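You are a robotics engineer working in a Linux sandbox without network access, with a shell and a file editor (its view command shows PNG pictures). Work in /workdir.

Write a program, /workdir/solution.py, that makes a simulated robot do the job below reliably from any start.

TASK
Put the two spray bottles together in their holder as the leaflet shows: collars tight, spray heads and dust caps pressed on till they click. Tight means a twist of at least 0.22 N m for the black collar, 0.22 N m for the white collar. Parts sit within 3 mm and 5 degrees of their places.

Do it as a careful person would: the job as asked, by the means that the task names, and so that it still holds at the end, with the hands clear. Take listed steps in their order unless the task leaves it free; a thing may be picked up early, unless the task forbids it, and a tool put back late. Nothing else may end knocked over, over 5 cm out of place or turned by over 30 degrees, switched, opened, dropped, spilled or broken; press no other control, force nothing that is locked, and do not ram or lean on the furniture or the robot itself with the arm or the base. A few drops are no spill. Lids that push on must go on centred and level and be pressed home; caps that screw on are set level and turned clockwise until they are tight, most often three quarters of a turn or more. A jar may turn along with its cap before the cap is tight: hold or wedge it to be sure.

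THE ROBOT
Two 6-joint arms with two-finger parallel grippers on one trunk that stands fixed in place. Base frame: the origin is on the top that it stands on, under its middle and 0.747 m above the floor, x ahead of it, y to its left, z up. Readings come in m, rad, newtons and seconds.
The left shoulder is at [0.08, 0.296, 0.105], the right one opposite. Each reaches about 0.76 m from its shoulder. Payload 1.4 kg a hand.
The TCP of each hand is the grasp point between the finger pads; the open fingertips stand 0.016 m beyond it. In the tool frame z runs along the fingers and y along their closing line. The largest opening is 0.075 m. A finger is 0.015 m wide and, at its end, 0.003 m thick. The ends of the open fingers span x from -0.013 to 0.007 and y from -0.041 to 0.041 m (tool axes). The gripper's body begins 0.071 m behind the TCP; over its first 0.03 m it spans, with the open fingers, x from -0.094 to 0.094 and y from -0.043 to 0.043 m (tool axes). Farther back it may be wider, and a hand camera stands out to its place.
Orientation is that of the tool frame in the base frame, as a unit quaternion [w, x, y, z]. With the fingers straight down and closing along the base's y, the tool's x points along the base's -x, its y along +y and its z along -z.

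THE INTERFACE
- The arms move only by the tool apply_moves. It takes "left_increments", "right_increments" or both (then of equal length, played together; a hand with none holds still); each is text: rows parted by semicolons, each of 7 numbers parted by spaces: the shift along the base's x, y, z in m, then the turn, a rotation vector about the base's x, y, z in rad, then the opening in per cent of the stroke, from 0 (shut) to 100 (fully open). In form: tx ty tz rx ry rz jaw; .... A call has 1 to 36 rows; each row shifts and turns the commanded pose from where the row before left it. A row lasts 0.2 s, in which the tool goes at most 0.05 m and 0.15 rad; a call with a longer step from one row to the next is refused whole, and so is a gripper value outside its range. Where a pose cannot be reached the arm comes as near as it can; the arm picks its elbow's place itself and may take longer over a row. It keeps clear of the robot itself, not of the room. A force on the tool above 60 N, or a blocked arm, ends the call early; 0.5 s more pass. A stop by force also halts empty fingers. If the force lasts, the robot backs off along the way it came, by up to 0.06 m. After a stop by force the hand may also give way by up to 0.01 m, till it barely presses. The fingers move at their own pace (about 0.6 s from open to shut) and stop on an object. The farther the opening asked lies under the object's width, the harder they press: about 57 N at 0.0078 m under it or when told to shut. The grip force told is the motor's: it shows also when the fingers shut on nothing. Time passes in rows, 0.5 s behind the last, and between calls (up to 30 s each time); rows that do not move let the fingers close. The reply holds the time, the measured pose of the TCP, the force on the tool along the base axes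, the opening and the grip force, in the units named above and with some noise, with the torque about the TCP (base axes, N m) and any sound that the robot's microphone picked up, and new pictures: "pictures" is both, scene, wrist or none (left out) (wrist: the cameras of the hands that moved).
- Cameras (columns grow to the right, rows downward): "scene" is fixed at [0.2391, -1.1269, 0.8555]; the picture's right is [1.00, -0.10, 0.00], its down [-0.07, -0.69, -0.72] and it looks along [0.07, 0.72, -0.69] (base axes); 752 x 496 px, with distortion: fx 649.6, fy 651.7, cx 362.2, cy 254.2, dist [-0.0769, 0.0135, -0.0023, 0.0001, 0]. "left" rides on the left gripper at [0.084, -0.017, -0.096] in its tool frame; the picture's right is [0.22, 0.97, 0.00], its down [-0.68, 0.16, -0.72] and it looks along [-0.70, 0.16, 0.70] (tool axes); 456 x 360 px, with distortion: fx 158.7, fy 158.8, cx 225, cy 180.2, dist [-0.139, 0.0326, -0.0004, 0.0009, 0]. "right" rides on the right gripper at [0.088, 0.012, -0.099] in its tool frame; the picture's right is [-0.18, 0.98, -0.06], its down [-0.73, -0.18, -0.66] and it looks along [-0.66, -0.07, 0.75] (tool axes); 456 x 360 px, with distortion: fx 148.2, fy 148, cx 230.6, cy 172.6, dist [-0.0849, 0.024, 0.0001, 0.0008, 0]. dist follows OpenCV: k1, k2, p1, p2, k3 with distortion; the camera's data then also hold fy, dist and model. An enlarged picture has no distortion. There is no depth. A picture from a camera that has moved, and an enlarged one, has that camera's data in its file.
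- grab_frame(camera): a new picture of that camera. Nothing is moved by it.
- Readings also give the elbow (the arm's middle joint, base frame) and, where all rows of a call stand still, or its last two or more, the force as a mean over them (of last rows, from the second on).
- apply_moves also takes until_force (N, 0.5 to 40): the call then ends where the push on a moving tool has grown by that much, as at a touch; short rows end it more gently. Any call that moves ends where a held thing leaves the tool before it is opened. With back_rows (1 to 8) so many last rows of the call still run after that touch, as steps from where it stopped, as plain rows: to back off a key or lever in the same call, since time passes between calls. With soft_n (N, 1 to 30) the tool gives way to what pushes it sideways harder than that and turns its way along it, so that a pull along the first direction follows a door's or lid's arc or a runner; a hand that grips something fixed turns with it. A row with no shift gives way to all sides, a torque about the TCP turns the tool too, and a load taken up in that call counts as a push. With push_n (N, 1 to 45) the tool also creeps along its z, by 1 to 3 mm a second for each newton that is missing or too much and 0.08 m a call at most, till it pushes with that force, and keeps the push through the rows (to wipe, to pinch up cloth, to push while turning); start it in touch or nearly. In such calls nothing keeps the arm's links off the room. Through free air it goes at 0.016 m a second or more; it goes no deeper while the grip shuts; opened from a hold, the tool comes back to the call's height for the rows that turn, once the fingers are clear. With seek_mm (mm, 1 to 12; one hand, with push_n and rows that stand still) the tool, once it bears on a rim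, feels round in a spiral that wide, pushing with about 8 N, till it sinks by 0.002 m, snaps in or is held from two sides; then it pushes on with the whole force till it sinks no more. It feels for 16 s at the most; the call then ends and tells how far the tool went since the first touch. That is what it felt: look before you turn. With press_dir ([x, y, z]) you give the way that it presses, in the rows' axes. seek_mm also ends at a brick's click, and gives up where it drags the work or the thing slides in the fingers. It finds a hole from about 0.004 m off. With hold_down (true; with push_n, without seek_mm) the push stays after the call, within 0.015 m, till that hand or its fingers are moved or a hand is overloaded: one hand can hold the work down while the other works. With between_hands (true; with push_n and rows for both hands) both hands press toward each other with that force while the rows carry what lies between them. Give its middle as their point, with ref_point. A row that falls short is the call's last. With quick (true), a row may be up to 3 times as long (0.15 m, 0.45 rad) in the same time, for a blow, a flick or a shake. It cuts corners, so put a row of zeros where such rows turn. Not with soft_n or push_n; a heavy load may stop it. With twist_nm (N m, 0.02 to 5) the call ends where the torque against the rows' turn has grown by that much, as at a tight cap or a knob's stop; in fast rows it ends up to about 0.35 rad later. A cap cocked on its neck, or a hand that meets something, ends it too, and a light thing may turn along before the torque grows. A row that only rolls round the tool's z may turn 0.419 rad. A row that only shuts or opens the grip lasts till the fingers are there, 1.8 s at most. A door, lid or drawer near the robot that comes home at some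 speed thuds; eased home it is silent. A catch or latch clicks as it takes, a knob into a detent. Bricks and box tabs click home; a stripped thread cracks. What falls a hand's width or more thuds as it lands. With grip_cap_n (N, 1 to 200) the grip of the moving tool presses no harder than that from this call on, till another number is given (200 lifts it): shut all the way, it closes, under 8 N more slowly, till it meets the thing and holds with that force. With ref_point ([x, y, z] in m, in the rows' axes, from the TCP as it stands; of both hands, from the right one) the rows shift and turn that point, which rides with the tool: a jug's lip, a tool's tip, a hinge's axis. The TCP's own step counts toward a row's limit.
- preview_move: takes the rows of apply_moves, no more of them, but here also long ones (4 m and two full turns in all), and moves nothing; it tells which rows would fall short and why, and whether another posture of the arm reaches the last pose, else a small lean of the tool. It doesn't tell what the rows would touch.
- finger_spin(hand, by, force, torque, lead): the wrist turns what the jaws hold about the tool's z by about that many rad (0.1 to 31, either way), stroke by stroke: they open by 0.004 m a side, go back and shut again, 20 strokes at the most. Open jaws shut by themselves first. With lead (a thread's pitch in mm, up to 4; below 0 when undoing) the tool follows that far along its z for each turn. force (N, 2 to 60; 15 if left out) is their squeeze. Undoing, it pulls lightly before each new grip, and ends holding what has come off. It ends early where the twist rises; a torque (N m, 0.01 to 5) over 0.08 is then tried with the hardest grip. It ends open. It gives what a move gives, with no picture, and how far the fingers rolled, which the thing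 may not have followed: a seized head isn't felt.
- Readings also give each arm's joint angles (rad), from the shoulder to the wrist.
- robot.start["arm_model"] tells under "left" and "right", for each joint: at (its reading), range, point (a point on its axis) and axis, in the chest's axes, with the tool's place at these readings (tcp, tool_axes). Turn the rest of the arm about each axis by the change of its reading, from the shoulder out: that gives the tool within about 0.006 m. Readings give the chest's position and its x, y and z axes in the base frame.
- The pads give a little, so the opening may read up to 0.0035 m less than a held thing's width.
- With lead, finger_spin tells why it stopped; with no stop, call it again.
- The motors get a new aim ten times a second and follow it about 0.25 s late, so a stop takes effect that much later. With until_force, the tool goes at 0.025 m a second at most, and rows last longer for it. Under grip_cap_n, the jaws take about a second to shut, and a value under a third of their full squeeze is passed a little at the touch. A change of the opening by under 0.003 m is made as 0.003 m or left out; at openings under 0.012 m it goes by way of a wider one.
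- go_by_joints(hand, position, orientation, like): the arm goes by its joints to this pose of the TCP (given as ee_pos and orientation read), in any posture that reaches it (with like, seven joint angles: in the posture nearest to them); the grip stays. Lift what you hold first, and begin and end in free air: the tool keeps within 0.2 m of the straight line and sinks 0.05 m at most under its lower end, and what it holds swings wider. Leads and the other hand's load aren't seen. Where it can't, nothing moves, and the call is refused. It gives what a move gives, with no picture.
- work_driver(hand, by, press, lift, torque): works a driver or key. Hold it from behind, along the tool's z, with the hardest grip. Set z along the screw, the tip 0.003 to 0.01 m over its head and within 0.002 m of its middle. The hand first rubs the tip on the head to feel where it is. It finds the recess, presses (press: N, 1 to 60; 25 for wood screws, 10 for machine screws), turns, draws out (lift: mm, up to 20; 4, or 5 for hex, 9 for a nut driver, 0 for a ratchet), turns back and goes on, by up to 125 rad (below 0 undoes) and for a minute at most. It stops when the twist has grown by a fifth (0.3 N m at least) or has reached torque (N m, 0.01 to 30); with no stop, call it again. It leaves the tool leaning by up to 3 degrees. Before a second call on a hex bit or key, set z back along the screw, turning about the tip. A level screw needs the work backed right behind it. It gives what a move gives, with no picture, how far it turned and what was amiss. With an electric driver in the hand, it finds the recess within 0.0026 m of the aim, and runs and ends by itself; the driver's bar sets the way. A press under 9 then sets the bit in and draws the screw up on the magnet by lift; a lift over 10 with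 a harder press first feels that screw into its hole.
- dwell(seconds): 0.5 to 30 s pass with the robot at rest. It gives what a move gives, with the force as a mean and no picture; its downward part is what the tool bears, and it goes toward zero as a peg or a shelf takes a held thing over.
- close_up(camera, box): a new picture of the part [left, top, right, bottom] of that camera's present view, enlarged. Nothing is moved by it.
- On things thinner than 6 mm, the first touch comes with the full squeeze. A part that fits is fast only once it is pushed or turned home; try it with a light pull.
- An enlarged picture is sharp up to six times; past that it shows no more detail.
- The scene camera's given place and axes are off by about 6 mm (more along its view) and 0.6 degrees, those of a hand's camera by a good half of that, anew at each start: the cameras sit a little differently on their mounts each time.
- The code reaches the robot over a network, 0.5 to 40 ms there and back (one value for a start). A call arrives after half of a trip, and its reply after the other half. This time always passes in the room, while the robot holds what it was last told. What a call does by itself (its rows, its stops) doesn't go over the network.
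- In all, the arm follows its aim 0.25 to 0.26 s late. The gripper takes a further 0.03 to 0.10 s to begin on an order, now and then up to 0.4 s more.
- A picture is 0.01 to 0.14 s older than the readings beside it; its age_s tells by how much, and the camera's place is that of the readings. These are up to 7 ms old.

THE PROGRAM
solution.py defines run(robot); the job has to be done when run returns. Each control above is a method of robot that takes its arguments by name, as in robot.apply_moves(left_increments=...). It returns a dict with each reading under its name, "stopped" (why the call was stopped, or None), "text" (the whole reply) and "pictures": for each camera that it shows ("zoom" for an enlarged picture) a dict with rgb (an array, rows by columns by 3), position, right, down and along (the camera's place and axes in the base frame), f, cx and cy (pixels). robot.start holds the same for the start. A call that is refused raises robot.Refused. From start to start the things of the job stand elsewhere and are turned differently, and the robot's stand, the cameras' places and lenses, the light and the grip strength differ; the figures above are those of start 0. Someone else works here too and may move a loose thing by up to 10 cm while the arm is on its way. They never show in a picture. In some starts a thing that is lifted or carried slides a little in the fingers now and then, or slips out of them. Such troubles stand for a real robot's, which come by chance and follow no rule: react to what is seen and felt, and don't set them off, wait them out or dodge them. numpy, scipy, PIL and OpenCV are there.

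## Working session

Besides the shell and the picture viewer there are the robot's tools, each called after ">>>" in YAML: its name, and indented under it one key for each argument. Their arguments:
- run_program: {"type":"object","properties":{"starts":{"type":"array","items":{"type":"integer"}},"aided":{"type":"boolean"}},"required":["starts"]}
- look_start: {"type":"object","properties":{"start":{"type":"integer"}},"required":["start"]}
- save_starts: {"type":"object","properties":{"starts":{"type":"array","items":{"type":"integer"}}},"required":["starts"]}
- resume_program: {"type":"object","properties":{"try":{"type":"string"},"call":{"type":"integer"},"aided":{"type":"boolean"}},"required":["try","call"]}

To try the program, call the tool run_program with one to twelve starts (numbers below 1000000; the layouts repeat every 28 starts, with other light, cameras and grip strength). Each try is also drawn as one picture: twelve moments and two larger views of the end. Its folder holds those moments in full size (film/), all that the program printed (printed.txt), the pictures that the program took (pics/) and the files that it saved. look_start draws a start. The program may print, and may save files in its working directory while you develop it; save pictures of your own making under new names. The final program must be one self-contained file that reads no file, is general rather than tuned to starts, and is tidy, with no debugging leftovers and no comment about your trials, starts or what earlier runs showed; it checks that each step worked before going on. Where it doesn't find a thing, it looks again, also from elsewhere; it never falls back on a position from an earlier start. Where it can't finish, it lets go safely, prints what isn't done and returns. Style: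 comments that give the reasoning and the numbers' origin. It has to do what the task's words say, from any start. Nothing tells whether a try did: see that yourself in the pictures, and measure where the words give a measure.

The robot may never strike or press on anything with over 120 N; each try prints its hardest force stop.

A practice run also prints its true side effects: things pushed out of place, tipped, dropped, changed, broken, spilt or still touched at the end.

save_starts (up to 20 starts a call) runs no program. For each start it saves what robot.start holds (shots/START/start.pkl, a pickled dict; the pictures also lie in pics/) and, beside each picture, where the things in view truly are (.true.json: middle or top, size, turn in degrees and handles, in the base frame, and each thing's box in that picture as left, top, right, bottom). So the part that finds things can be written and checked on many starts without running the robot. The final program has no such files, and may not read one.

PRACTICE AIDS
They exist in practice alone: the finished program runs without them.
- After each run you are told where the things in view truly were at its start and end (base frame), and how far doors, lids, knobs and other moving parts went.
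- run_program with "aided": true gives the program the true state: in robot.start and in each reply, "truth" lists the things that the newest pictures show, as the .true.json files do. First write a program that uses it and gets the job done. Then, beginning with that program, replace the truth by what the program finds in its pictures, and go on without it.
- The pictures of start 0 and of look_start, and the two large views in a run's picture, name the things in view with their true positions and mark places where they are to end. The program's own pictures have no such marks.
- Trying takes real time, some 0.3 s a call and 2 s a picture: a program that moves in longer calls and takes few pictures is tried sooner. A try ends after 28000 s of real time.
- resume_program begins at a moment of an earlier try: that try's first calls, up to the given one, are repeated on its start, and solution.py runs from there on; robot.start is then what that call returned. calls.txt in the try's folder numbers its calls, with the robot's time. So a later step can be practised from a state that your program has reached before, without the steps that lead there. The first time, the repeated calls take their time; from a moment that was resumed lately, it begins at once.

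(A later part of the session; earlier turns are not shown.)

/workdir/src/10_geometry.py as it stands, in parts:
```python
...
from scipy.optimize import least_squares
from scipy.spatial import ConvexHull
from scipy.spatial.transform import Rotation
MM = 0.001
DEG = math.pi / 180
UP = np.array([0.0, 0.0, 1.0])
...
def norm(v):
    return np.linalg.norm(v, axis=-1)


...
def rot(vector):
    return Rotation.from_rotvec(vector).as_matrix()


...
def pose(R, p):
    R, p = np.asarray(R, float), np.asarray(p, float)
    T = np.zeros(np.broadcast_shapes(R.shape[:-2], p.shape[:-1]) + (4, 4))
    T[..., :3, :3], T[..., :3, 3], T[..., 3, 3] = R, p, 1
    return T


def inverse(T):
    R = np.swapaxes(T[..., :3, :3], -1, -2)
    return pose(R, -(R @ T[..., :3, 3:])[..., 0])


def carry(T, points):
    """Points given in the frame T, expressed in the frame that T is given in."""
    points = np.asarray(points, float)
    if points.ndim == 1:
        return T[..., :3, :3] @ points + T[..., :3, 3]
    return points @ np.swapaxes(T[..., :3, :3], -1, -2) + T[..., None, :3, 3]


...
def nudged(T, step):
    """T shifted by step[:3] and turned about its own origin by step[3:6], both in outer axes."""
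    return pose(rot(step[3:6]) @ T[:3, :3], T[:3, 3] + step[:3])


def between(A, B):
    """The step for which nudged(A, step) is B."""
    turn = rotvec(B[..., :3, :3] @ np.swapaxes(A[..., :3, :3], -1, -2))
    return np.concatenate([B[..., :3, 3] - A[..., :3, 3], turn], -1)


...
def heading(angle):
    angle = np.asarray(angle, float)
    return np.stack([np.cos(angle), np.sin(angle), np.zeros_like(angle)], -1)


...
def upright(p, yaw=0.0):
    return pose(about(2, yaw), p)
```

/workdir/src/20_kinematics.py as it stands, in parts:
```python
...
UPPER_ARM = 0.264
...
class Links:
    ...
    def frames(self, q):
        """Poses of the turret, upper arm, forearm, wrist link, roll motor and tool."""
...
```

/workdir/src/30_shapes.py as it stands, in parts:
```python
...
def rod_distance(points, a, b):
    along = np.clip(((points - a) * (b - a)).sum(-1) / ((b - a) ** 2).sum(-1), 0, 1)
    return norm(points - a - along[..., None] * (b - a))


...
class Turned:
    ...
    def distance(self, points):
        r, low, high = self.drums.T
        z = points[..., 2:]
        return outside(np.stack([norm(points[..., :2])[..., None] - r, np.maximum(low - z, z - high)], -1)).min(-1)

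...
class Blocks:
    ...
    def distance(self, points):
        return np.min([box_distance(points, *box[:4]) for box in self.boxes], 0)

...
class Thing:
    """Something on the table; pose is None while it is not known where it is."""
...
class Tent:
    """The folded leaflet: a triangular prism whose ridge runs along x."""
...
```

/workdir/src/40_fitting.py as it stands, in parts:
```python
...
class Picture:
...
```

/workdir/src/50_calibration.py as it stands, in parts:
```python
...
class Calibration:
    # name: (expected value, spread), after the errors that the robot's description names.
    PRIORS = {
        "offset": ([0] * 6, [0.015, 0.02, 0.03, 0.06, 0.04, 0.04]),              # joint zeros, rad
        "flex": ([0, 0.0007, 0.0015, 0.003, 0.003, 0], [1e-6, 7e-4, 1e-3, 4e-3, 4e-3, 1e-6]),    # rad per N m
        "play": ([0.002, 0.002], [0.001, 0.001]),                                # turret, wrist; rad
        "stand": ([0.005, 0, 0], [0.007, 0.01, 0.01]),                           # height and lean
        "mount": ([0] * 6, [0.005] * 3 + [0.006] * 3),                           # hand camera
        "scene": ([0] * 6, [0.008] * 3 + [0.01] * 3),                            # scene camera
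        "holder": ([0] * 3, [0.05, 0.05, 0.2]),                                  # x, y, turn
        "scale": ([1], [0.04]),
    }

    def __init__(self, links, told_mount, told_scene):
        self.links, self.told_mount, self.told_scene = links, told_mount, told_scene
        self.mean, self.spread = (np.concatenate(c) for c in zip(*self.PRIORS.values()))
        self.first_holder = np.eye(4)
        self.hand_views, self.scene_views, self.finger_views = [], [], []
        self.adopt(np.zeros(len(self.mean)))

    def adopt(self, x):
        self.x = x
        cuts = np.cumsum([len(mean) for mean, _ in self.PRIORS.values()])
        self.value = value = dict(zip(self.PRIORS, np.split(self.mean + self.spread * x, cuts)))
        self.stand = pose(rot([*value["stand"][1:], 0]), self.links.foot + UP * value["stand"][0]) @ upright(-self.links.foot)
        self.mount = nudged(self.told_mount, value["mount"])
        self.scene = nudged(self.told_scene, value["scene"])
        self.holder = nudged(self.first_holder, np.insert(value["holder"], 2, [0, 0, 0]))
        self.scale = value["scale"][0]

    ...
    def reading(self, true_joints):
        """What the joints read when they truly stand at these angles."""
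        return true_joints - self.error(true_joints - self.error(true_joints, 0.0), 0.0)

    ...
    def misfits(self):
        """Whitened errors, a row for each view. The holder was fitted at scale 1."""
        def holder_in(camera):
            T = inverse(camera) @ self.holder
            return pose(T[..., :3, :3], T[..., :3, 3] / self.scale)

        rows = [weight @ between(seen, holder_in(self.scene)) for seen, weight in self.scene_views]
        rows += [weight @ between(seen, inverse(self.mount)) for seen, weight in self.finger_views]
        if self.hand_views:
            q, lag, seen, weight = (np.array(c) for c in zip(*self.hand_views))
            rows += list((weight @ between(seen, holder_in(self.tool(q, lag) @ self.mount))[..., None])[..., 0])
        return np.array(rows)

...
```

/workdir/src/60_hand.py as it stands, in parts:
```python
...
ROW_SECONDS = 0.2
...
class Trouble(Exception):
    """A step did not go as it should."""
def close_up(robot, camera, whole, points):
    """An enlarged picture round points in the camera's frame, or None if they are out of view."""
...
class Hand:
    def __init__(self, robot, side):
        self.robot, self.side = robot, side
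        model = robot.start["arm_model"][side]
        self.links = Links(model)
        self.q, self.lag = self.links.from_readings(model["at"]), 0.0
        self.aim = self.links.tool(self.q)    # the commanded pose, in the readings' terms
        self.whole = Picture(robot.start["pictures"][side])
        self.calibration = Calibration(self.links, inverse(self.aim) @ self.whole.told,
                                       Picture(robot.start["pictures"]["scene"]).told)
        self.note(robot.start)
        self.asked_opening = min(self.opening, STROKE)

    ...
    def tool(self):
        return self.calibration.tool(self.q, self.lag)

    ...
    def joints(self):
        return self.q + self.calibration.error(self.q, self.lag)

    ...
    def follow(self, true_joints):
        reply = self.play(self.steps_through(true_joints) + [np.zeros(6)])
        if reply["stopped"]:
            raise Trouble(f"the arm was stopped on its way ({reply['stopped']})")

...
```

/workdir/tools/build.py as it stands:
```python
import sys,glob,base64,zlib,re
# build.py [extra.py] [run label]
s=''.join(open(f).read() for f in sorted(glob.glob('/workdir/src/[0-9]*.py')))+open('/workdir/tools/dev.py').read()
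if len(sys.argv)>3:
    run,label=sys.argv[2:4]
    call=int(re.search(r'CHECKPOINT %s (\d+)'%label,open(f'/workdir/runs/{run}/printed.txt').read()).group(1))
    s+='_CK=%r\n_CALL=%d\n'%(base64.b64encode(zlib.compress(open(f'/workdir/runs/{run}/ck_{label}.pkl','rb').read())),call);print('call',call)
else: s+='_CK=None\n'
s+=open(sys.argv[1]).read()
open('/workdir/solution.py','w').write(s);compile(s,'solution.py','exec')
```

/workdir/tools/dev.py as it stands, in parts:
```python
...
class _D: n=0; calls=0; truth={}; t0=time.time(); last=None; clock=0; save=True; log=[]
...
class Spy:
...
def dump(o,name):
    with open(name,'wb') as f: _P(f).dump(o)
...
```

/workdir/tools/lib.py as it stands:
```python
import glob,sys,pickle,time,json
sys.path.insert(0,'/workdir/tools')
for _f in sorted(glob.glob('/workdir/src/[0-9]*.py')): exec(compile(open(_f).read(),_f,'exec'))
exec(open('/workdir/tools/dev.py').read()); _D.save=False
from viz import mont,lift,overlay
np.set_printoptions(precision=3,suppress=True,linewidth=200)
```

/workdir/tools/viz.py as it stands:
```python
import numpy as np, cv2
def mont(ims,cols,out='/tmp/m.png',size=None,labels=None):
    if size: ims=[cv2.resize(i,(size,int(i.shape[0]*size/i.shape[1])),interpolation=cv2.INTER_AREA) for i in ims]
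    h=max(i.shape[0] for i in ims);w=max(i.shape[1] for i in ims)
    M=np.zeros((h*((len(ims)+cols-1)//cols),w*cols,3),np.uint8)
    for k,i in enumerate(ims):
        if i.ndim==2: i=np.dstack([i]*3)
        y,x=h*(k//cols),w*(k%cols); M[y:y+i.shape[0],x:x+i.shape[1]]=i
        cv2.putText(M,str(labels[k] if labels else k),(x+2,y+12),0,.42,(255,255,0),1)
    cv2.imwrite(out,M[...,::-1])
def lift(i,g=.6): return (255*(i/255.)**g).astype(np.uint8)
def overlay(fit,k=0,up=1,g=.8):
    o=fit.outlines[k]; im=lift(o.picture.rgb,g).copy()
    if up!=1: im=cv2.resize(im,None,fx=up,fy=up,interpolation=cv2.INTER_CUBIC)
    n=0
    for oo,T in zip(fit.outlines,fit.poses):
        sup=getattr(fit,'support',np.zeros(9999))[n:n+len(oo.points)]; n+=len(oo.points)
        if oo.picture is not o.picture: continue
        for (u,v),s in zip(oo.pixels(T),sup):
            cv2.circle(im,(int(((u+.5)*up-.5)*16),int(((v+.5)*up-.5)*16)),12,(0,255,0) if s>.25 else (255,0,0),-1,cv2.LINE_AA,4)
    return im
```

View /tmp/m.png

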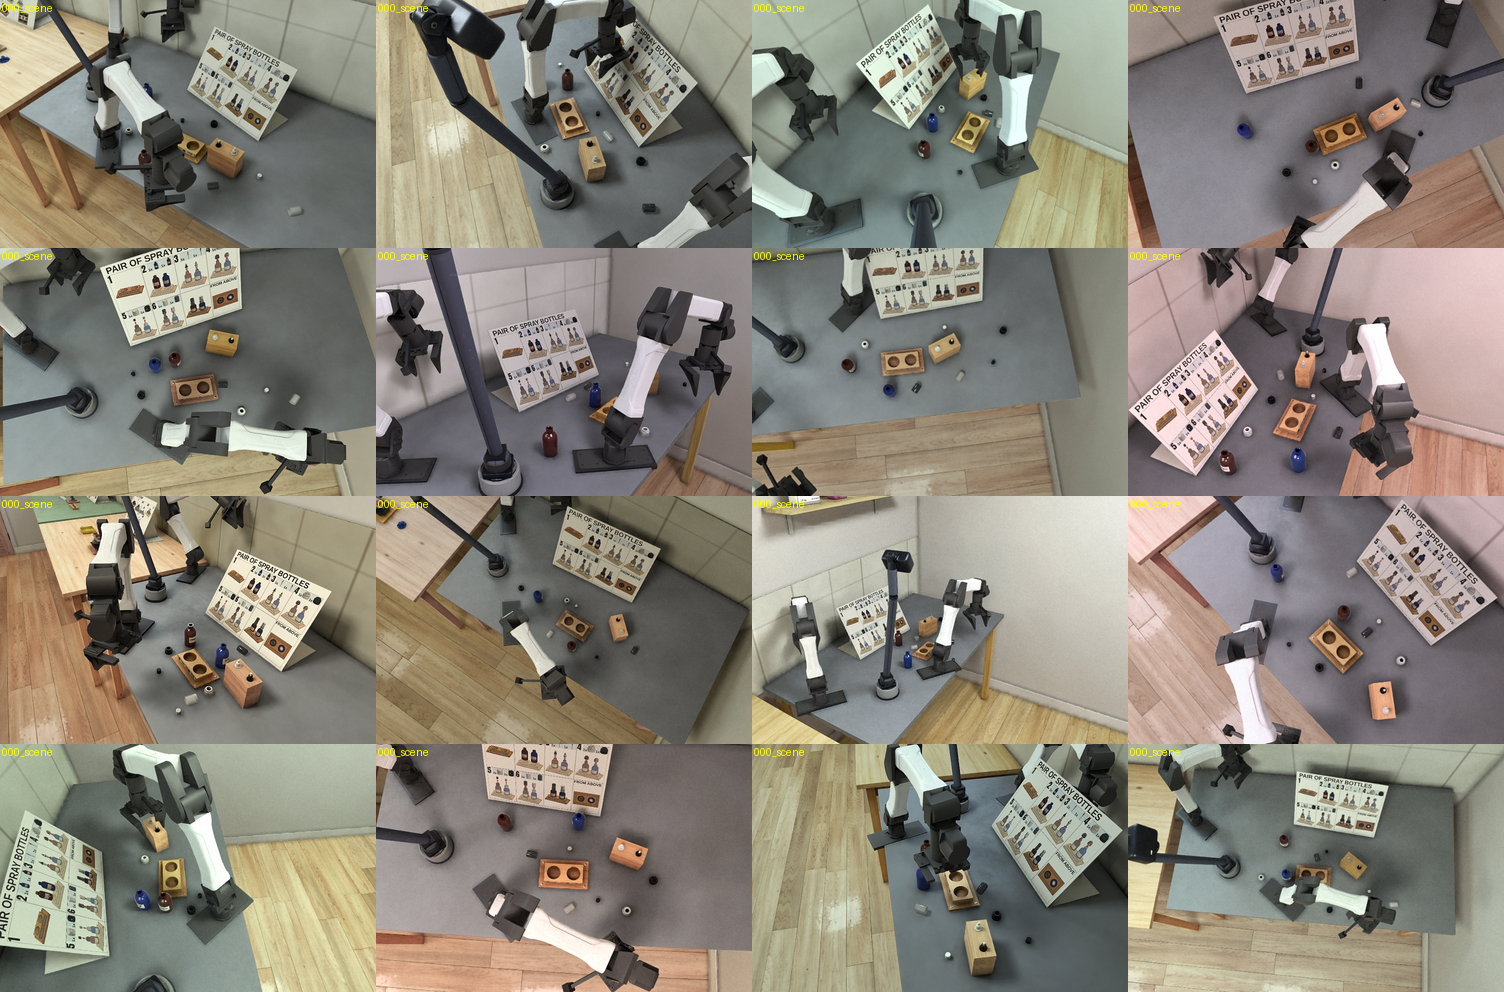

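```bash
cd /workdir && rm -rf runs/00[3457]_* runs/009_* runs/01[2456]_* && rm -rf runs/*/pics runs/*/film && mkdir -p old && cp -r src old/src_ctx2 && python - <<'E'
import json,pickle,collections,glob,numpy as np
np.set_printoptions(precision=3,suppress=True,linewidth=200)
C=collections.Counter()
for n in list(range(32))+[56,57,84,85]:
    T={}
    for f in glob.glob(f'/workdir/shots/{n}/pics/*.true.json'):
        for t in json.load(open(f))['things']: T[t['name']]=t
    C.update(T.keys())
    s=pickle.load(open(f'/workdir/shots/{n}/start.pkl','rb'))
    L=[t for k,t in T.items() if 'leaflet' in k][0]
    print(n,np.array(s['left_joint angles'])[[0,1,3,4]],np.array(s['left_ee_pos']),np.array(s['right_joint angles'])[[0,1,3,4]],np.array(s['right_ee_pos']),L['centre'][:2],L['size'],L['yaw'])
print(C); print(s['arm_model']['right']['range'],s['arm_model']['left']['range']); print(L)
E
```

```text
Traceback (most recent call last):
  File "<stdin>", line 10, in <module>
IndexError: list index out of range
```

```bash
cd /workdir && cat >> tools/lib.py <<'E'
def truth_of(n):
    T={}
    for f in glob.glob(f'/workdir/shots/{n}/pics/*.true.json'):
        for t in json.load(open(f))['things']: T[t['name']]=t
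    return T
def start_of(n): return pickle.load(open(f'/workdir/shots/{n}/start.pkl','rb'))
SHOTS=list(range(32))+[56,57,84,85]
E
python - <<'E'
exec(open('/workdir/tools/lib.py').read())
import collections
np.set_printoptions(precision=2,suppress=True,linewidth=200)
C=collections.Counter()
for n in SHOTS:
    T=truth_of(n);C.update(T.keys());s=start_of(n)
    L=([t for k,t in T.items() if 'leaflet' in k] or [None])[0]
    print(n,np.array(s['left_joint angles'])[[0,1,3,4]],np.array(s['left_ee_pos']),np.array(s['right_joint angles'])[[0,1,3,4]],np.array(s['right_ee_pos']),L and (L['centre'][:2],L['size'],L['yaw']))
print(C); print(s['arm_model']['right']['range'],s['arm_model']['left']['range']); print(L)
E
```

```text
0 [0.2  0.08 1.76 1.32] [0.3  0.24 0.12] [-1.09  0.37  1.42  1.34] [ 0.19 -0.63  0.12] None
1 [0.01 0.09 1.7  1.38] [0.3  0.3  0.14] [0.01 0.47 1.29 1.42] [ 0.4  -0.3   0.12] ([0.426, 0.21], [0.409, 0.187, 0.258], -94.0)
2 [0.2  0.08 1.8  1.27] [0.3  0.24 0.11] [0.01 0.47 1.28 1.43] [ 0.4  -0.3   0.12] ([0.517, -0.102], [0.412, 0.189, 0.26], -47.0)
3 [-1.09  0.37  1.42  1.34] [0.19 0.63 0.12] [0.2  0.09 1.74 1.34] [ 0.3  -0.24  0.12] ([0.526, 0.056], [0.423, 0.194, 0.267], -139.0)
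4 [0.2  0.08 1.74 1.34] [0.3  0.24 0.13] [-1.09  0.37  1.41  1.34] [ 0.19 -0.63  0.12] ([0.503, -0.071], [0.445, 0.204, 0.281], -37.0)
5 [ 0.18 -0.37  1.94  1.07] [0.3  0.24 0.18] [-1.09  0.37  1.42  1.34] [ 0.19 -0.63  0.12] ([0.514, -0.132], [0.413, 0.19, 0.261], -52.0)
6 [-1.36  0.31  1.55  1.3 ] [0.09 0.64 0.11] [0.01 0.47 1.28 1.43] [ 0.4  -0.3   0.12] ([0.226, 0.564], [0.424, 0.195, 0.268], 53.0)
7 [-1.09  0.37  1.41  1.34] [0.19 0.63 0.12] [ 0.14 -0.64  1.84  0.93] [ 0.3  -0.24  0.3 ] None
8 [ 0.13 -0.64  1.84  0.94] [0.3  0.24 0.3 ] [-1.03  0.02  1.81  1.3 ] [ 0.16 -0.54  0.12] ([0.495, -0.061], [0.418, 0.192, 0.264], -31.0)
9 [0.2  0.08 1.73 1.36] [0.3  0.24 0.13] [-1.09  0.37  1.42  1.34] [ 0.19 -0.63  0.12] ([0.517, -0.043], [0.443, 0.203, 0.28], -33.0)
10 [0.01 0.09 1.71 1.37] [0.31 0.3  0.13] [-1.09  0.37  1.42  1.34] [ 0.19 -0.63  0.12] ([0.505, -0.094], [0.423, 0.194, 0.267], -62.0)
11 [0.2  0.08 1.69 1.4 ] [0.3  0.24 0.14] [-1.09  0.37  1.41  1.34] [ 0.19 -0.63  0.12] ([0.557, -0.032], [0.398, 0.183, 0.252], -40.0)
12 [0.2  0.08 1.71 1.38] [0.3  0.24 0.14] [0.01 0.47 1.28 1.43] [ 0.4  -0.3   0.12] ([0.393, 0.044], [0.406, 0.186, 0.257], -24.0)
13 [ 0.13 -0.64  1.84  0.94] [0.3  0.24 0.3 ] [-1.09  0.37  1.41  1.34] [ 0.19 -0.63  0.12] ([0.44, -0.042], [0.398, 0.183, 0.251], -47.0)
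14 [0.21 0.45 1.28 1.44] [0.39 0.22 0.12] [0.01 0.47 1.28 1.43] [ 0.4  -0.3   0.12] ([0.411, 0.119], [0.432, 0.198, 0.273], -10.0)
15 [0.2  0.08 1.73 1.35] [0.3  0.24 0.13] [-1.09  0.37  1.41  1.34] [ 0.19 -0.63  0.12] None
16 [0.2  0.08 1.74 1.34] [0.3  0.24 0.13] [0.01 0.47 1.29 1.42] [ 0.4  -0.3   0.12] ([0.455, -0.06], [0.405, 0.186, 0.256], -40.0)
17 [0.2  0.08 1.76 1.32] [0.3  0.24 0.12] [-1.09  0.37  1.42  1.34] [ 0.19 -0.63  0.12] ([0.486, -0.019], [0.429, 0.197, 0.271], -45.0)
18 [ 0.14 -0.64  1.85  0.94] [0.3  0.24 0.3 ] [-1.09  0.37  1.4   1.36] [ 0.19 -0.63  0.12] ([0.507, -0.046], [0.446, 0.205, 0.282], -26.0)
19 [0.21 0.45 1.28 1.44] [0.39 0.22 0.13] [-1.09  0.37  1.42  1.34] [ 0.19 -0.63  0.12] ([0.489, -0.122], [0.43, 0.197, 0.272], -58.0)
20 [0.2  0.08 1.69 1.4 ] [0.3  0.24 0.14] [-1.09  0.37  1.42  1.34] [ 0.19 -0.63  0.12] None
21 [0.2  0.08 1.75 1.34] [0.3  0.24 0.13] [-1.08  0.37  1.42  1.34] [ 0.19 -0.63  0.12] ([0.528, 0.0], [0.412, 0.189, 0.26], -31.0)
22 [ 0.17 -0.37  1.94  1.07] [0.3  0.24 0.18] [-1.09  0.37  1.42  1.34] [ 0.19 -0.63  0.12] ([0.558, -0.068], [0.453, 0.208, 0.286], -30.0)
23 [0.2  0.08 1.69 1.4 ] [0.3  0.24 0.14] [-1.09  0.37  1.42  1.34] [ 0.19 -0.63  0.12] ([0.564, -0.085], [0.406, 0.186, 0.256], -30.0)
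24 [0.01 0.45 1.31 1.4 ] [0.4  0.3  0.12] [0.01 0.09 1.74 1.34] [ 0.31 -0.3   0.12] ([0.47, -0.203], [0.396, 0.181, 0.25], -104.0)
25 [0.2  0.08 1.74 1.35] [0.3  0.24 0.13] [-1.09  0.37  1.42  1.34] [ 0.19 -0.63  0.12] None
26 [ 0.13 -0.65  1.85  0.93] [0.3  0.24 0.3 ] [-1.09  0.37  1.41  1.34] [ 0.19 -0.63  0.12] ([0.406, 0.006], [0.442, 0.203, 0.279], -28.0)
27 [0.2  0.08 1.7  1.39] [0.3  0.24 0.14] [-1.09  0.37  1.42  1.34] [ 0.19 -0.63  0.12] ([0.472, -0.03], [0.429, 0.197, 0.271], -34.0)
28 [0.2  0.08 1.76 1.32] [0.3  0.24 0.12] [-1.09  0.37  1.42  1.34] [ 0.19 -0.63  0.12] None
29 [0.01 0.09 1.7  1.38] [0.3  0.3  0.13] [0.01 0.47 1.29 1.42] [ 0.4  -0.3   0.12] ([0.426, 0.21], [0.409, 0.187, 0.258], -94.0)
30 [0.2  0.08 1.8  1.27] [0.3  0.24 0.11] [0.01 0.47 1.28 1.43] [ 0.4  -0.3   0.12] ([0.517, -0.102], [0.412, 0.189, 0.26], -47.0)
31 [-1.09  0.37  1.42  1.34] [0.19 0.63 0.12] [0.2  0.09 1.74 1.34] [ 0.3  -0.24  0.12] ([0.526, 0.056], [0.423, 0.194, 0.267], -139.0)
56 [0.2  0.08 1.76 1.32] [0.3  0.24 0.12] [-1.09  0.37  1.42  1.34] [ 0.19 -0.63  0.12] None
57 [0.01 0.09 1.7  1.38] [0.3  0.3  0.14] [0.01 0.47 1.29 1.42] [ 0.4  -0.3   0.12] ([0.426, 0.21], [0.409, 0.187, 0.258], -94.0)
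84 [0.2  0.08 1.76 1.32] [0.3  0.24 0.12] [-1.09  0.37  1.42  1.34] [ 0.19 -0.63  0.12] None
85 [0.01 0.09 1.7  1.38] [0.3  0.3  0.13] [0.01 0.46 1.29 1.42] [ 0.4  -0.3   0.12] ([0.426, 0.21], [0.409, 0.187, 0.258], -94.0)
Counter({'amber glass bottle': 36, 'blue glass bottle': 36, 'black collar': 36, 'black spray head': 36, 'white spray head': 36, 'clear dust cap': 36, 'black spray pump': 35, 'white spray pump': 35, 'grey dust cap': 35, 'white collar': 34, 'pump rack': 31, 'leaflet': 28})
[[-2.58309, 3.01942], [-1.53589, 2.05949], [0.0, 0.0], [0.03491, 3.05433], [-1.53589, 1.53589], [0.03491, 3.10669], [-2.05949, 2.05949]] [[-2.58309, 3.01942], [-1.53589, 2.05949], [0.0, 0.0], [0.03491, 3.05433], [-1.53589, 1.53589], [0.03491, 3.10669], [-2.05949, 2.05949]]
{'name': 'leaflet', 'centre': [0.426, 0.21, 0.127], 'size': [0.409, 0.187, 0.258], 'yaw': -94.0, 'tilt': 0, 'foot_top_z': [-0.002, 0.256], 'box': [-128, 70, 296, 456]}
```

```bash
cd /workdir && df -h . | tail -1 && python - <<'E'
import re
p='/workdir/src/50_calibration.py';s=open(p).read()
s=s.replace('''        "stand": ([0.005, 0, 0], [0.007, 0.01, 0.01]),                           # height and lean
''','''        "stand": ([0, 0, 0.005, 0, 0], [0.012, 0.012, 0.007, 0.01, 0.01]),       # shift and lean of the foot
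''')
s=s.replace('''        "scene": ([0] * 6, [0.008] * 3 + [0.01] * 3),                            # scene camera
''','')
s=s.replace('''    def __init__(self, links, told_mount, told_scene):
        self.links, self.told_mount, self.told_scene = links, told_mount, told_scene
        self.mean, self.spread = (np.concatenate(c) for c in zip(*self.PRIORS.values()))
        self.first_holder = np.eye(4)
        self.hand_views, self.scene_views, self.finger_views = [], [], []
        self.adopt(np.zeros(len(self.mean)))
''','''    def __init__(self, links, told_mount, holder=np.eye(4), **priors):
        self.links, self.told_mount, self.first_holder = links, told_mount, holder
        self.mean, self.spread = (np.concatenate(c) for c in zip(*{**self.PRIORS, **priors}.values()))
        self.hand_views, self.finger_views = [], []
        self.adopt(np.zeros(len(self.mean)))
''')
s=s.replace('''pose(rot([*value["stand"][1:], 0]), self.links.foot + UP * value["stand"][0])''','''pose(rot([*value["stand"][3:], 0]), self.links.foot + value["stand"][:3])''')
s=s.replace('''        self.scene = nudged(self.told_scene, value["scene"])
''','')
s=s.replace('''        def holder_in(camera):
            T = inverse(camera) @ self.holder
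            return pose(T[..., :3, :3], T[..., :3, 3] / self.scale)

        rows = [weight @ between(seen, holder_in(self.scene)) for seen, weight in self.scene_views]
        rows += [weight''','''        rows = [weight''')
s=s.replace('''            rows += list((weight @ between(seen, holder_in(self.tool(q, lag) @ self.mount))[..., None])[..., 0])
''','''            expected = inverse(self.tool(q, lag) @ self.mount) @ self.holder
            expected[:, :3, 3] /= self.scale
            rows += list((weight @ between(seen, expected)[..., None])[..., 0])
''')
open(p,'w').write(s)
p='/workdir/src/60_hand.py';s=open(p).read()
s=s.replace('''        self.calibration = Calibration(self.links, inverse(self.aim) @ self.whole.told,
                                       Picture(robot.start["pictures"]["scene"]).told)
''','''        self.calibration = Calibration(self.links, inverse(self.aim) @ self.whole.told)
''')
open(p,'w').write(s)
E
cat > src/70_planner.py <<'E'
# ---------------------------------------------------------------------------------------------
# Keeping clear. The arm is a set of spheres (x, y, z, radius in mm), sized from pictures of it.
# ---------------------------------------------------------------------------------------------

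FINGER_BALLS = np.array([(6, 1, 14.5, 1.5), (-5, 1, 14.5, 1.5), (5, 2, 3, 2.5), (-13, 2, 3, 2.5), (4, 4, -12, 4),
                         (-10, 4, -12, 4), (-25, 4, -12, 4), (1, 8, -29, 7), (-17, 8, -29, 7), (-35, 8, -29, 7),
                         (-2, 12, -45, 10), (-25, 12, -45, 10), (-48, 12, -45, 10), (-3, 20, -62, 14),
                         (-32, 20, -62, 14), (-62, 18, -62, 14), (-90, 18, -64, 13)]) * MM
FINGERTIPS = [side * len(FINGER_BALLS) + ball for side in (0, 1) for ball in range(4)]
BODY_BALLS = np.array([(x, y, -85, 17) for x in (-5, -45, -85) for y in (-33, 0, 33)] + [(-85, 0, -108, 18)]
                      + [(-44, 0, z, 33) for z in (-115, -150, -185)]) * MM
WRIST_BALLS = np.array([(55, 0, -74, 42), (40, 0, -35, 38), (0, 0, 0, 48)]) * MM
FOREARM_BALLS = np.array([(0, 0, 0, 55), (50, 0, 50, 48), (100, 0, 60, 38), (150, 0, 60, 38), (200, 0, 60, 38)]) * MM
UPPER_ARM_BALLS = np.array([(0, 0, 130, 40), (0, 0, 170, 40), (0, 0, 210, 40)]) * MM
ELBOW_BACK = -0.7    # rad; the shoulder leans back no farther than the robot parks it, as the room behind is unseen


class Arm(Hand):
    """A hand that knows what is round it: the things on the table and the other arm."""

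    def __init__(self, robot, side, things):
        super().__init__(robot, side)
        self.things, self.other = things, None
        self.random = np.random.default_rng(0)

    def tool_balls(self, opening, load):
        fingers = FINGER_BALLS + [0, opening / 2, 0, 0]
        mount = self.calibration.mount
        camera = mount[:3, 3] - 0.013 * mount[:3, 2]
        stalk = [(*(camera + share * (np.array([-0.02, 0, -0.125]) - camera)), 0.01) for share in (0.3, 0.6)]
        return np.vstack([fingers, fingers * [1, -1, 1, 1], BODY_BALLS, [(*camera, 0.02)], stalk, *load])

    def balls(self, q, opening, load=()):
        """For true joint angles: the links' frames, and centres and radii of the spheres, the hand's first."""
        F = [self.calibration.stand @ frame for frame in self.links.frames(q)]
        groups = [(F[5], self.tool_balls(opening, load)), (F[3], WRIST_BALLS), (F[2], FOREARM_BALLS), (F[1], UPPER_ARM_BALLS)]
        return F, [carry(frame, balls[:, :3]) for frame, balls in groups], [balls[:, 3] for _, balls in groups]

    def gaps(self, points, ignore=()):
        """Distance of points in the table frame from all that stands still, counted up to 0.15 m."""
        flat = points.reshape(-1, 3)
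        gap = np.minimum(flat[:, 2], 0.15)
        if self.other not in ignore:
            for centres, radii in zip(*self.other.balls(self.other.joints, self.other.opening)[1:]):
                middle = centres.mean(0)
                near = np.flatnonzero(norm(flat - middle) < gap + (norm(centres - middle) + radii).max())
                gap[near] = np.minimum(gap[near], (cdist(flat[near], centres) - radii).min(1))
        for thing in self.things:
            if thing.pose is not None and thing not in ignore:
                size = norm(thing.shape.corners - thing.shape.middle).max()
                near = np.flatnonzero(cdist(flat, [thing.middle])[:, 0] < gap + size)
                gap[near] = np.minimum(gap[near], thing.shape.distance(carry(inverse(thing.pose), flat[near])))
        return gap.reshape(points.shape[:-1])

    def ball_gaps(self, q, opening, load=(), ignore=()):
        """For true joint angles: the gap of each sphere."""
        F, centres, radii = self.balls(q, opening, load)
        gap = self.gaps(np.concatenate(centres, -2), ignore) - np.concatenate(radii)
        # The hand against its own shoulder, upper arm and the near half of the forearm. These places
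        # are known far better than the room's, so the gaps count threefold.
        own = gap[..., :len(radii[0])]
        for frame, a, b, radius in [(F[1], [0, -0.015, 0], [0, 0.015, 0], 0.046), (F[1], [0, 0, 0.04], [0, 0, UPPER_ARM], 0.04),
                                    (F[2], [0.05, 0, 0.06], [0.18, 0, 0.06], 0.035)]:
            own[:] = np.minimum(own, 3 * (rod_distance(centres[0], carry(frame, [a]), carry(frame, [b])) - radius - radii[0]))
        return gap

    def slack(self, q):
        """The room that the joints have left at true angles q (rad)."""
        return np.minimum(self.links.slack(self.calibration.reading(q)), np.nan_to_num(q[..., 1] - ELBOW_BACK))

    def route(self, start, goal, opening, load=(), margin=0.025):
        """Waypoints (true joint angles) between which the joints may move evenly."""
        def gaps(q):
            return self.ball_gaps(q, opening, load)

        ends = np.array([start, goal])
        end_gaps = gaps(ends)

        def clear(q):
            # Next to either end a sphere may be as close as it is there; the demand grows on the way.
            away = np.abs(q[:, None] - ends).max(-1)
            needed = np.minimum((end_gaps - MM + 0.04 * away[..., None]).min(1), margin)
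            return (gaps(q) > needed).all(-1)

        def free(a, b):
            way = np.linspace(a, b, 3 + int(np.abs(b - a).max() / 0.025))
            return clear(way[2::5]).all() and clear(way).all()

        if free(start, goal):
            return [start, goal]
        from_start, to_goal = [], []
        for spread in (0.15, 0.3, 0.45, 0.6, 0.8):
            stops = (start + self.random.uniform(0, 1, (150, 1)) * (goal - start)
                     + spread * (self.random.normal(size=(150, 6)) * [0.7, 0.7, 0.7, 0.7, 0.4, 0.7] - [0, 0.7, 0.2, 0, 0, 0]))
            stops = stops[self.slack(stops) > 0.03]
            stops = stops[clear(stops)] if len(stops) else stops
            for stop in sorted(stops, key=lambda q: norm(q - start) + norm(q - goal))[:20]:
                first, second = free(start, stop), free(stop, goal)
                if first and second:
                    return [start, stop, goal]
                from_start += [stop] * bool(first)
                to_goal += [stop] * bool(second)
            pairs = sorted(((a, b) for a in from_start for b in to_goal), key=lambda p: norm(np.diff([start, *p, goal], axis=0)).sum())
            for a, b in pairs[:int(60 * spread)]:
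                if free(a, b):
                    return [start, a, b, goal]
        raise Trouble("no clear way for the arm")

    def timed(self, waypoints, speed):
        """Joint angles row by row: speed (m/s) at the tool at most, eased at both ends."""
        fine = np.vstack([np.linspace(a, b, 40) for a, b in zip(waypoints, waypoints[1:])])
        tools = self.links.tool(fine)
        steps = between(tools[:-1], tools[1:])
        rows = np.max([norm(steps[:, :3]) / (speed * ROW_SECONDS), norm(steps[:, 3:]) / 0.14,
                       np.abs(np.diff(fine, axis=0)).max(1) / 0.16], 0)
        clock = np.concatenate([[0], np.cumsum(rows + 1e-9)])
        pace = np.array([0.3, 0.7] + [1.0] * max(math.ceil(clock[-1] - 2), 0) + [0.7, 0.3])
        return np.column_stack([np.interp(np.cumsum(pace) / pace.sum() * clock[-1], clock, joint) for joint in fine.T])

    def travel(self, goal, load=(), speed=0.2, margin=0.025):
        opening = max(self.opening, self.asked_opening)
        self.follow(self.timed(self.route(self.joints, goal, opening, load, margin), speed))

    def way_up(self, height):
        """Joint angles that take the TCP straight up. The tool tips outward as far as the wrist demands."""
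        T, way = self.tool, [self.joints]
        tips = np.linspace(0, 1.2, 61)
        tipped = rot(np.outer(tips, heading(self.joints[0] - math.pi / 2))) @ T[:3, :3]
        for rise in np.arange(0.02, height - T[2, 3] + 0.02, 0.02):
            q = self.calibration.joints(pose(tipped, T[:3, 3] + UP * rise))
            way += list(q[(self.slack(q) > 0.02) & (tips >= rise)][:1])
        return way


E
sed -i 's/^from scipy.spatial import ConvexHull/from scipy.spatial import ConvexHull\nfrom scipy.spatial.distance import cdist/' src/10_geometry.py
mv src/80_job.py old/80_job.py
python - <<'E'
exec(open('/workdir/tools/lib.py').read())
class R: pass
out=[]
for n in range(28):
    T=truth_of(n);r=R();r.start=start_of(n)
    if 'leaflet' not in T: continue
    L=T['leaflet'];th=[Thing('l','l',Tent(*L['size']),upright([*L['centre'][:2],0],L['yaw']*DEG))]
    A=[Arm(r,s,th) for s in('left','right')];A[0].other,A[1].other=A[1],A[0]
    for a in A:
        w=a.way_up(.36);w2=np.linspace(w[-1],[0,-.45,1.35,1.45,math.pi/2,1.9],20)
        g=lambda q:np.min([(th[0].shape.distance(carry(inverse(th[0].pose),c))-r).min(-1) for c,r in zip(*a.balls(np.array(q),.075)[1:])],0)
        if g(w).min()<.04 or g(w2).min()<.07:print(n,a.side,g(w)[:8],g(w2).min())
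print(np.array(w)[::3])
for q in ([0,-.45,1.35,1.45,math.pi/2,1.9],[0,-.45,1.25,1.45,math.pi/2,1.9],[0,-.55,1.3,1.45,math.pi/2+.4,1.9],[0,-.55,1.3,1.45,math.pi/2-.4,1.9]):
    T=a.links.tool(np.array(q));C=T@a.calibration.mount;print(T[:3,3]-a.links.foot,C[:3,3]-a.links.foot,C[:3,2],C[:3,1],[ (c[:,2]-r).min() for c,r in zip(*a.balls(np.array(q),.075)[1:])])
E
```

```text
/dev/vda        252G  1.9G   80G   3% /
1 left [-0.002  0.007  0.015  0.03   0.046  0.061  0.078  0.102] 0.1416390317135937
6 left [-0.006 -0.003 -0.001  0.     0.004  0.01   0.018  0.022] 0.0384703629444736
14 left [-0.005  0.002  0.009  0.016  0.023  0.03   0.037  0.044] 0.08179711902962092
17 left [0.011 0.017 0.024 0.027 0.031 0.036 0.05  0.063] 0.11156396012098622
21 left [0.032 0.039 0.042 0.049 0.056 0.063 0.073 0.084] 0.13549191286817186
24 right [-0.001  0.007  0.016  0.026  0.042  0.057  0.072  0.095] 0.144871349146388
[[-1.085  0.375  1.424  1.343  1.579 -1.081]
 [-1.085  0.347  1.219  1.516  1.579 -1.081]
 [-1.085  0.225  1.142  1.516  1.579 -1.081]
 [-1.085  0.147  1.018  1.517  1.579 -1.081]
 [-1.085  0.114  0.852  1.516  1.579 -1.081]]
[0.241 0.042 0.383] [0.205 0.116 0.487] [ 0.325 -0.602 -0.73 ] [-0.691 -0.678  0.252] [np.float64(0.34951047353232584), np.float64(0.49214235854732197), np.float64(0.2927180350211067), np.float64(0.187058123305848)]
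[0.235 0.042 0.417] [0.189 0.116 0.516] [ 0.396 -0.602 -0.693] [-0.713 -0.678  0.182] [np.float64(0.3813568868449423), np.float64(0.5134525442651335), np.float64(0.2927180350211067), np.float64(0.187058123305848)]
[ 0.21  -0.026  0.418] [0.189 0.08  0.494] [ 0.193 -0.844 -0.5  ] [-0.891 -0.364  0.27 ] [np.float64(0.3816056153081491), np.float64(0.5072285722991956), np.float64(0.2800664738237095), np.float64(0.18082818786773572)]
[0.184 0.103 0.438] [0.116 0.133 0.547] [ 0.572 -0.265 -0.776] [-0.465 -0.885 -0.041] [np.float64(0.38287897557388095), np.float64(0.5072285722991956), np.float64(0.2800664738237095), np.float64(0.18082818786773572)]
```

```bash
cd /workdir && cat > exp/s1.py <<'E'
def run(robot):
    robot=Spy(robot);th=[];A=[Arm(robot,s,th) for s in('left','right')];A[0].other,A[1].other=A[1],A[0];out=[]
    def grab(cam,a):
        d=robot.grab_frame(camera=cam)['pictures'][cam];W,H=d['rgb'].shape[1::-1]
        tiles=[robot.close_up(camera=cam,box=[int(x*W),int(y*H),int((x+.55)*W),int((y+.55)*H)])['pictures']['zoom'] for y in(0,.45) for x in(0,.45)]
        out.append((cam,a and a.q,a and a.lag,d,tiles))
    for a in A:
        a.follow(a.timed(a.way_up(.38)+[np.array([0,-.5,1.3,1.45,math.pi/2,0])],.15))
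    grab('scene',None)
    for a in A:
        for s in(1,-1):
            a.travel(np.array([0,-.5,1.33,1.45,math.pi/2-.15*s,1.95*s]));grab(a.side,a)
    pickle.dump((robot.start,out,_D.truth),open('d.pkl','wb'));print(' '*2000)
E
python tools/build.py exp/s1.py
```

```text
(no output)
```

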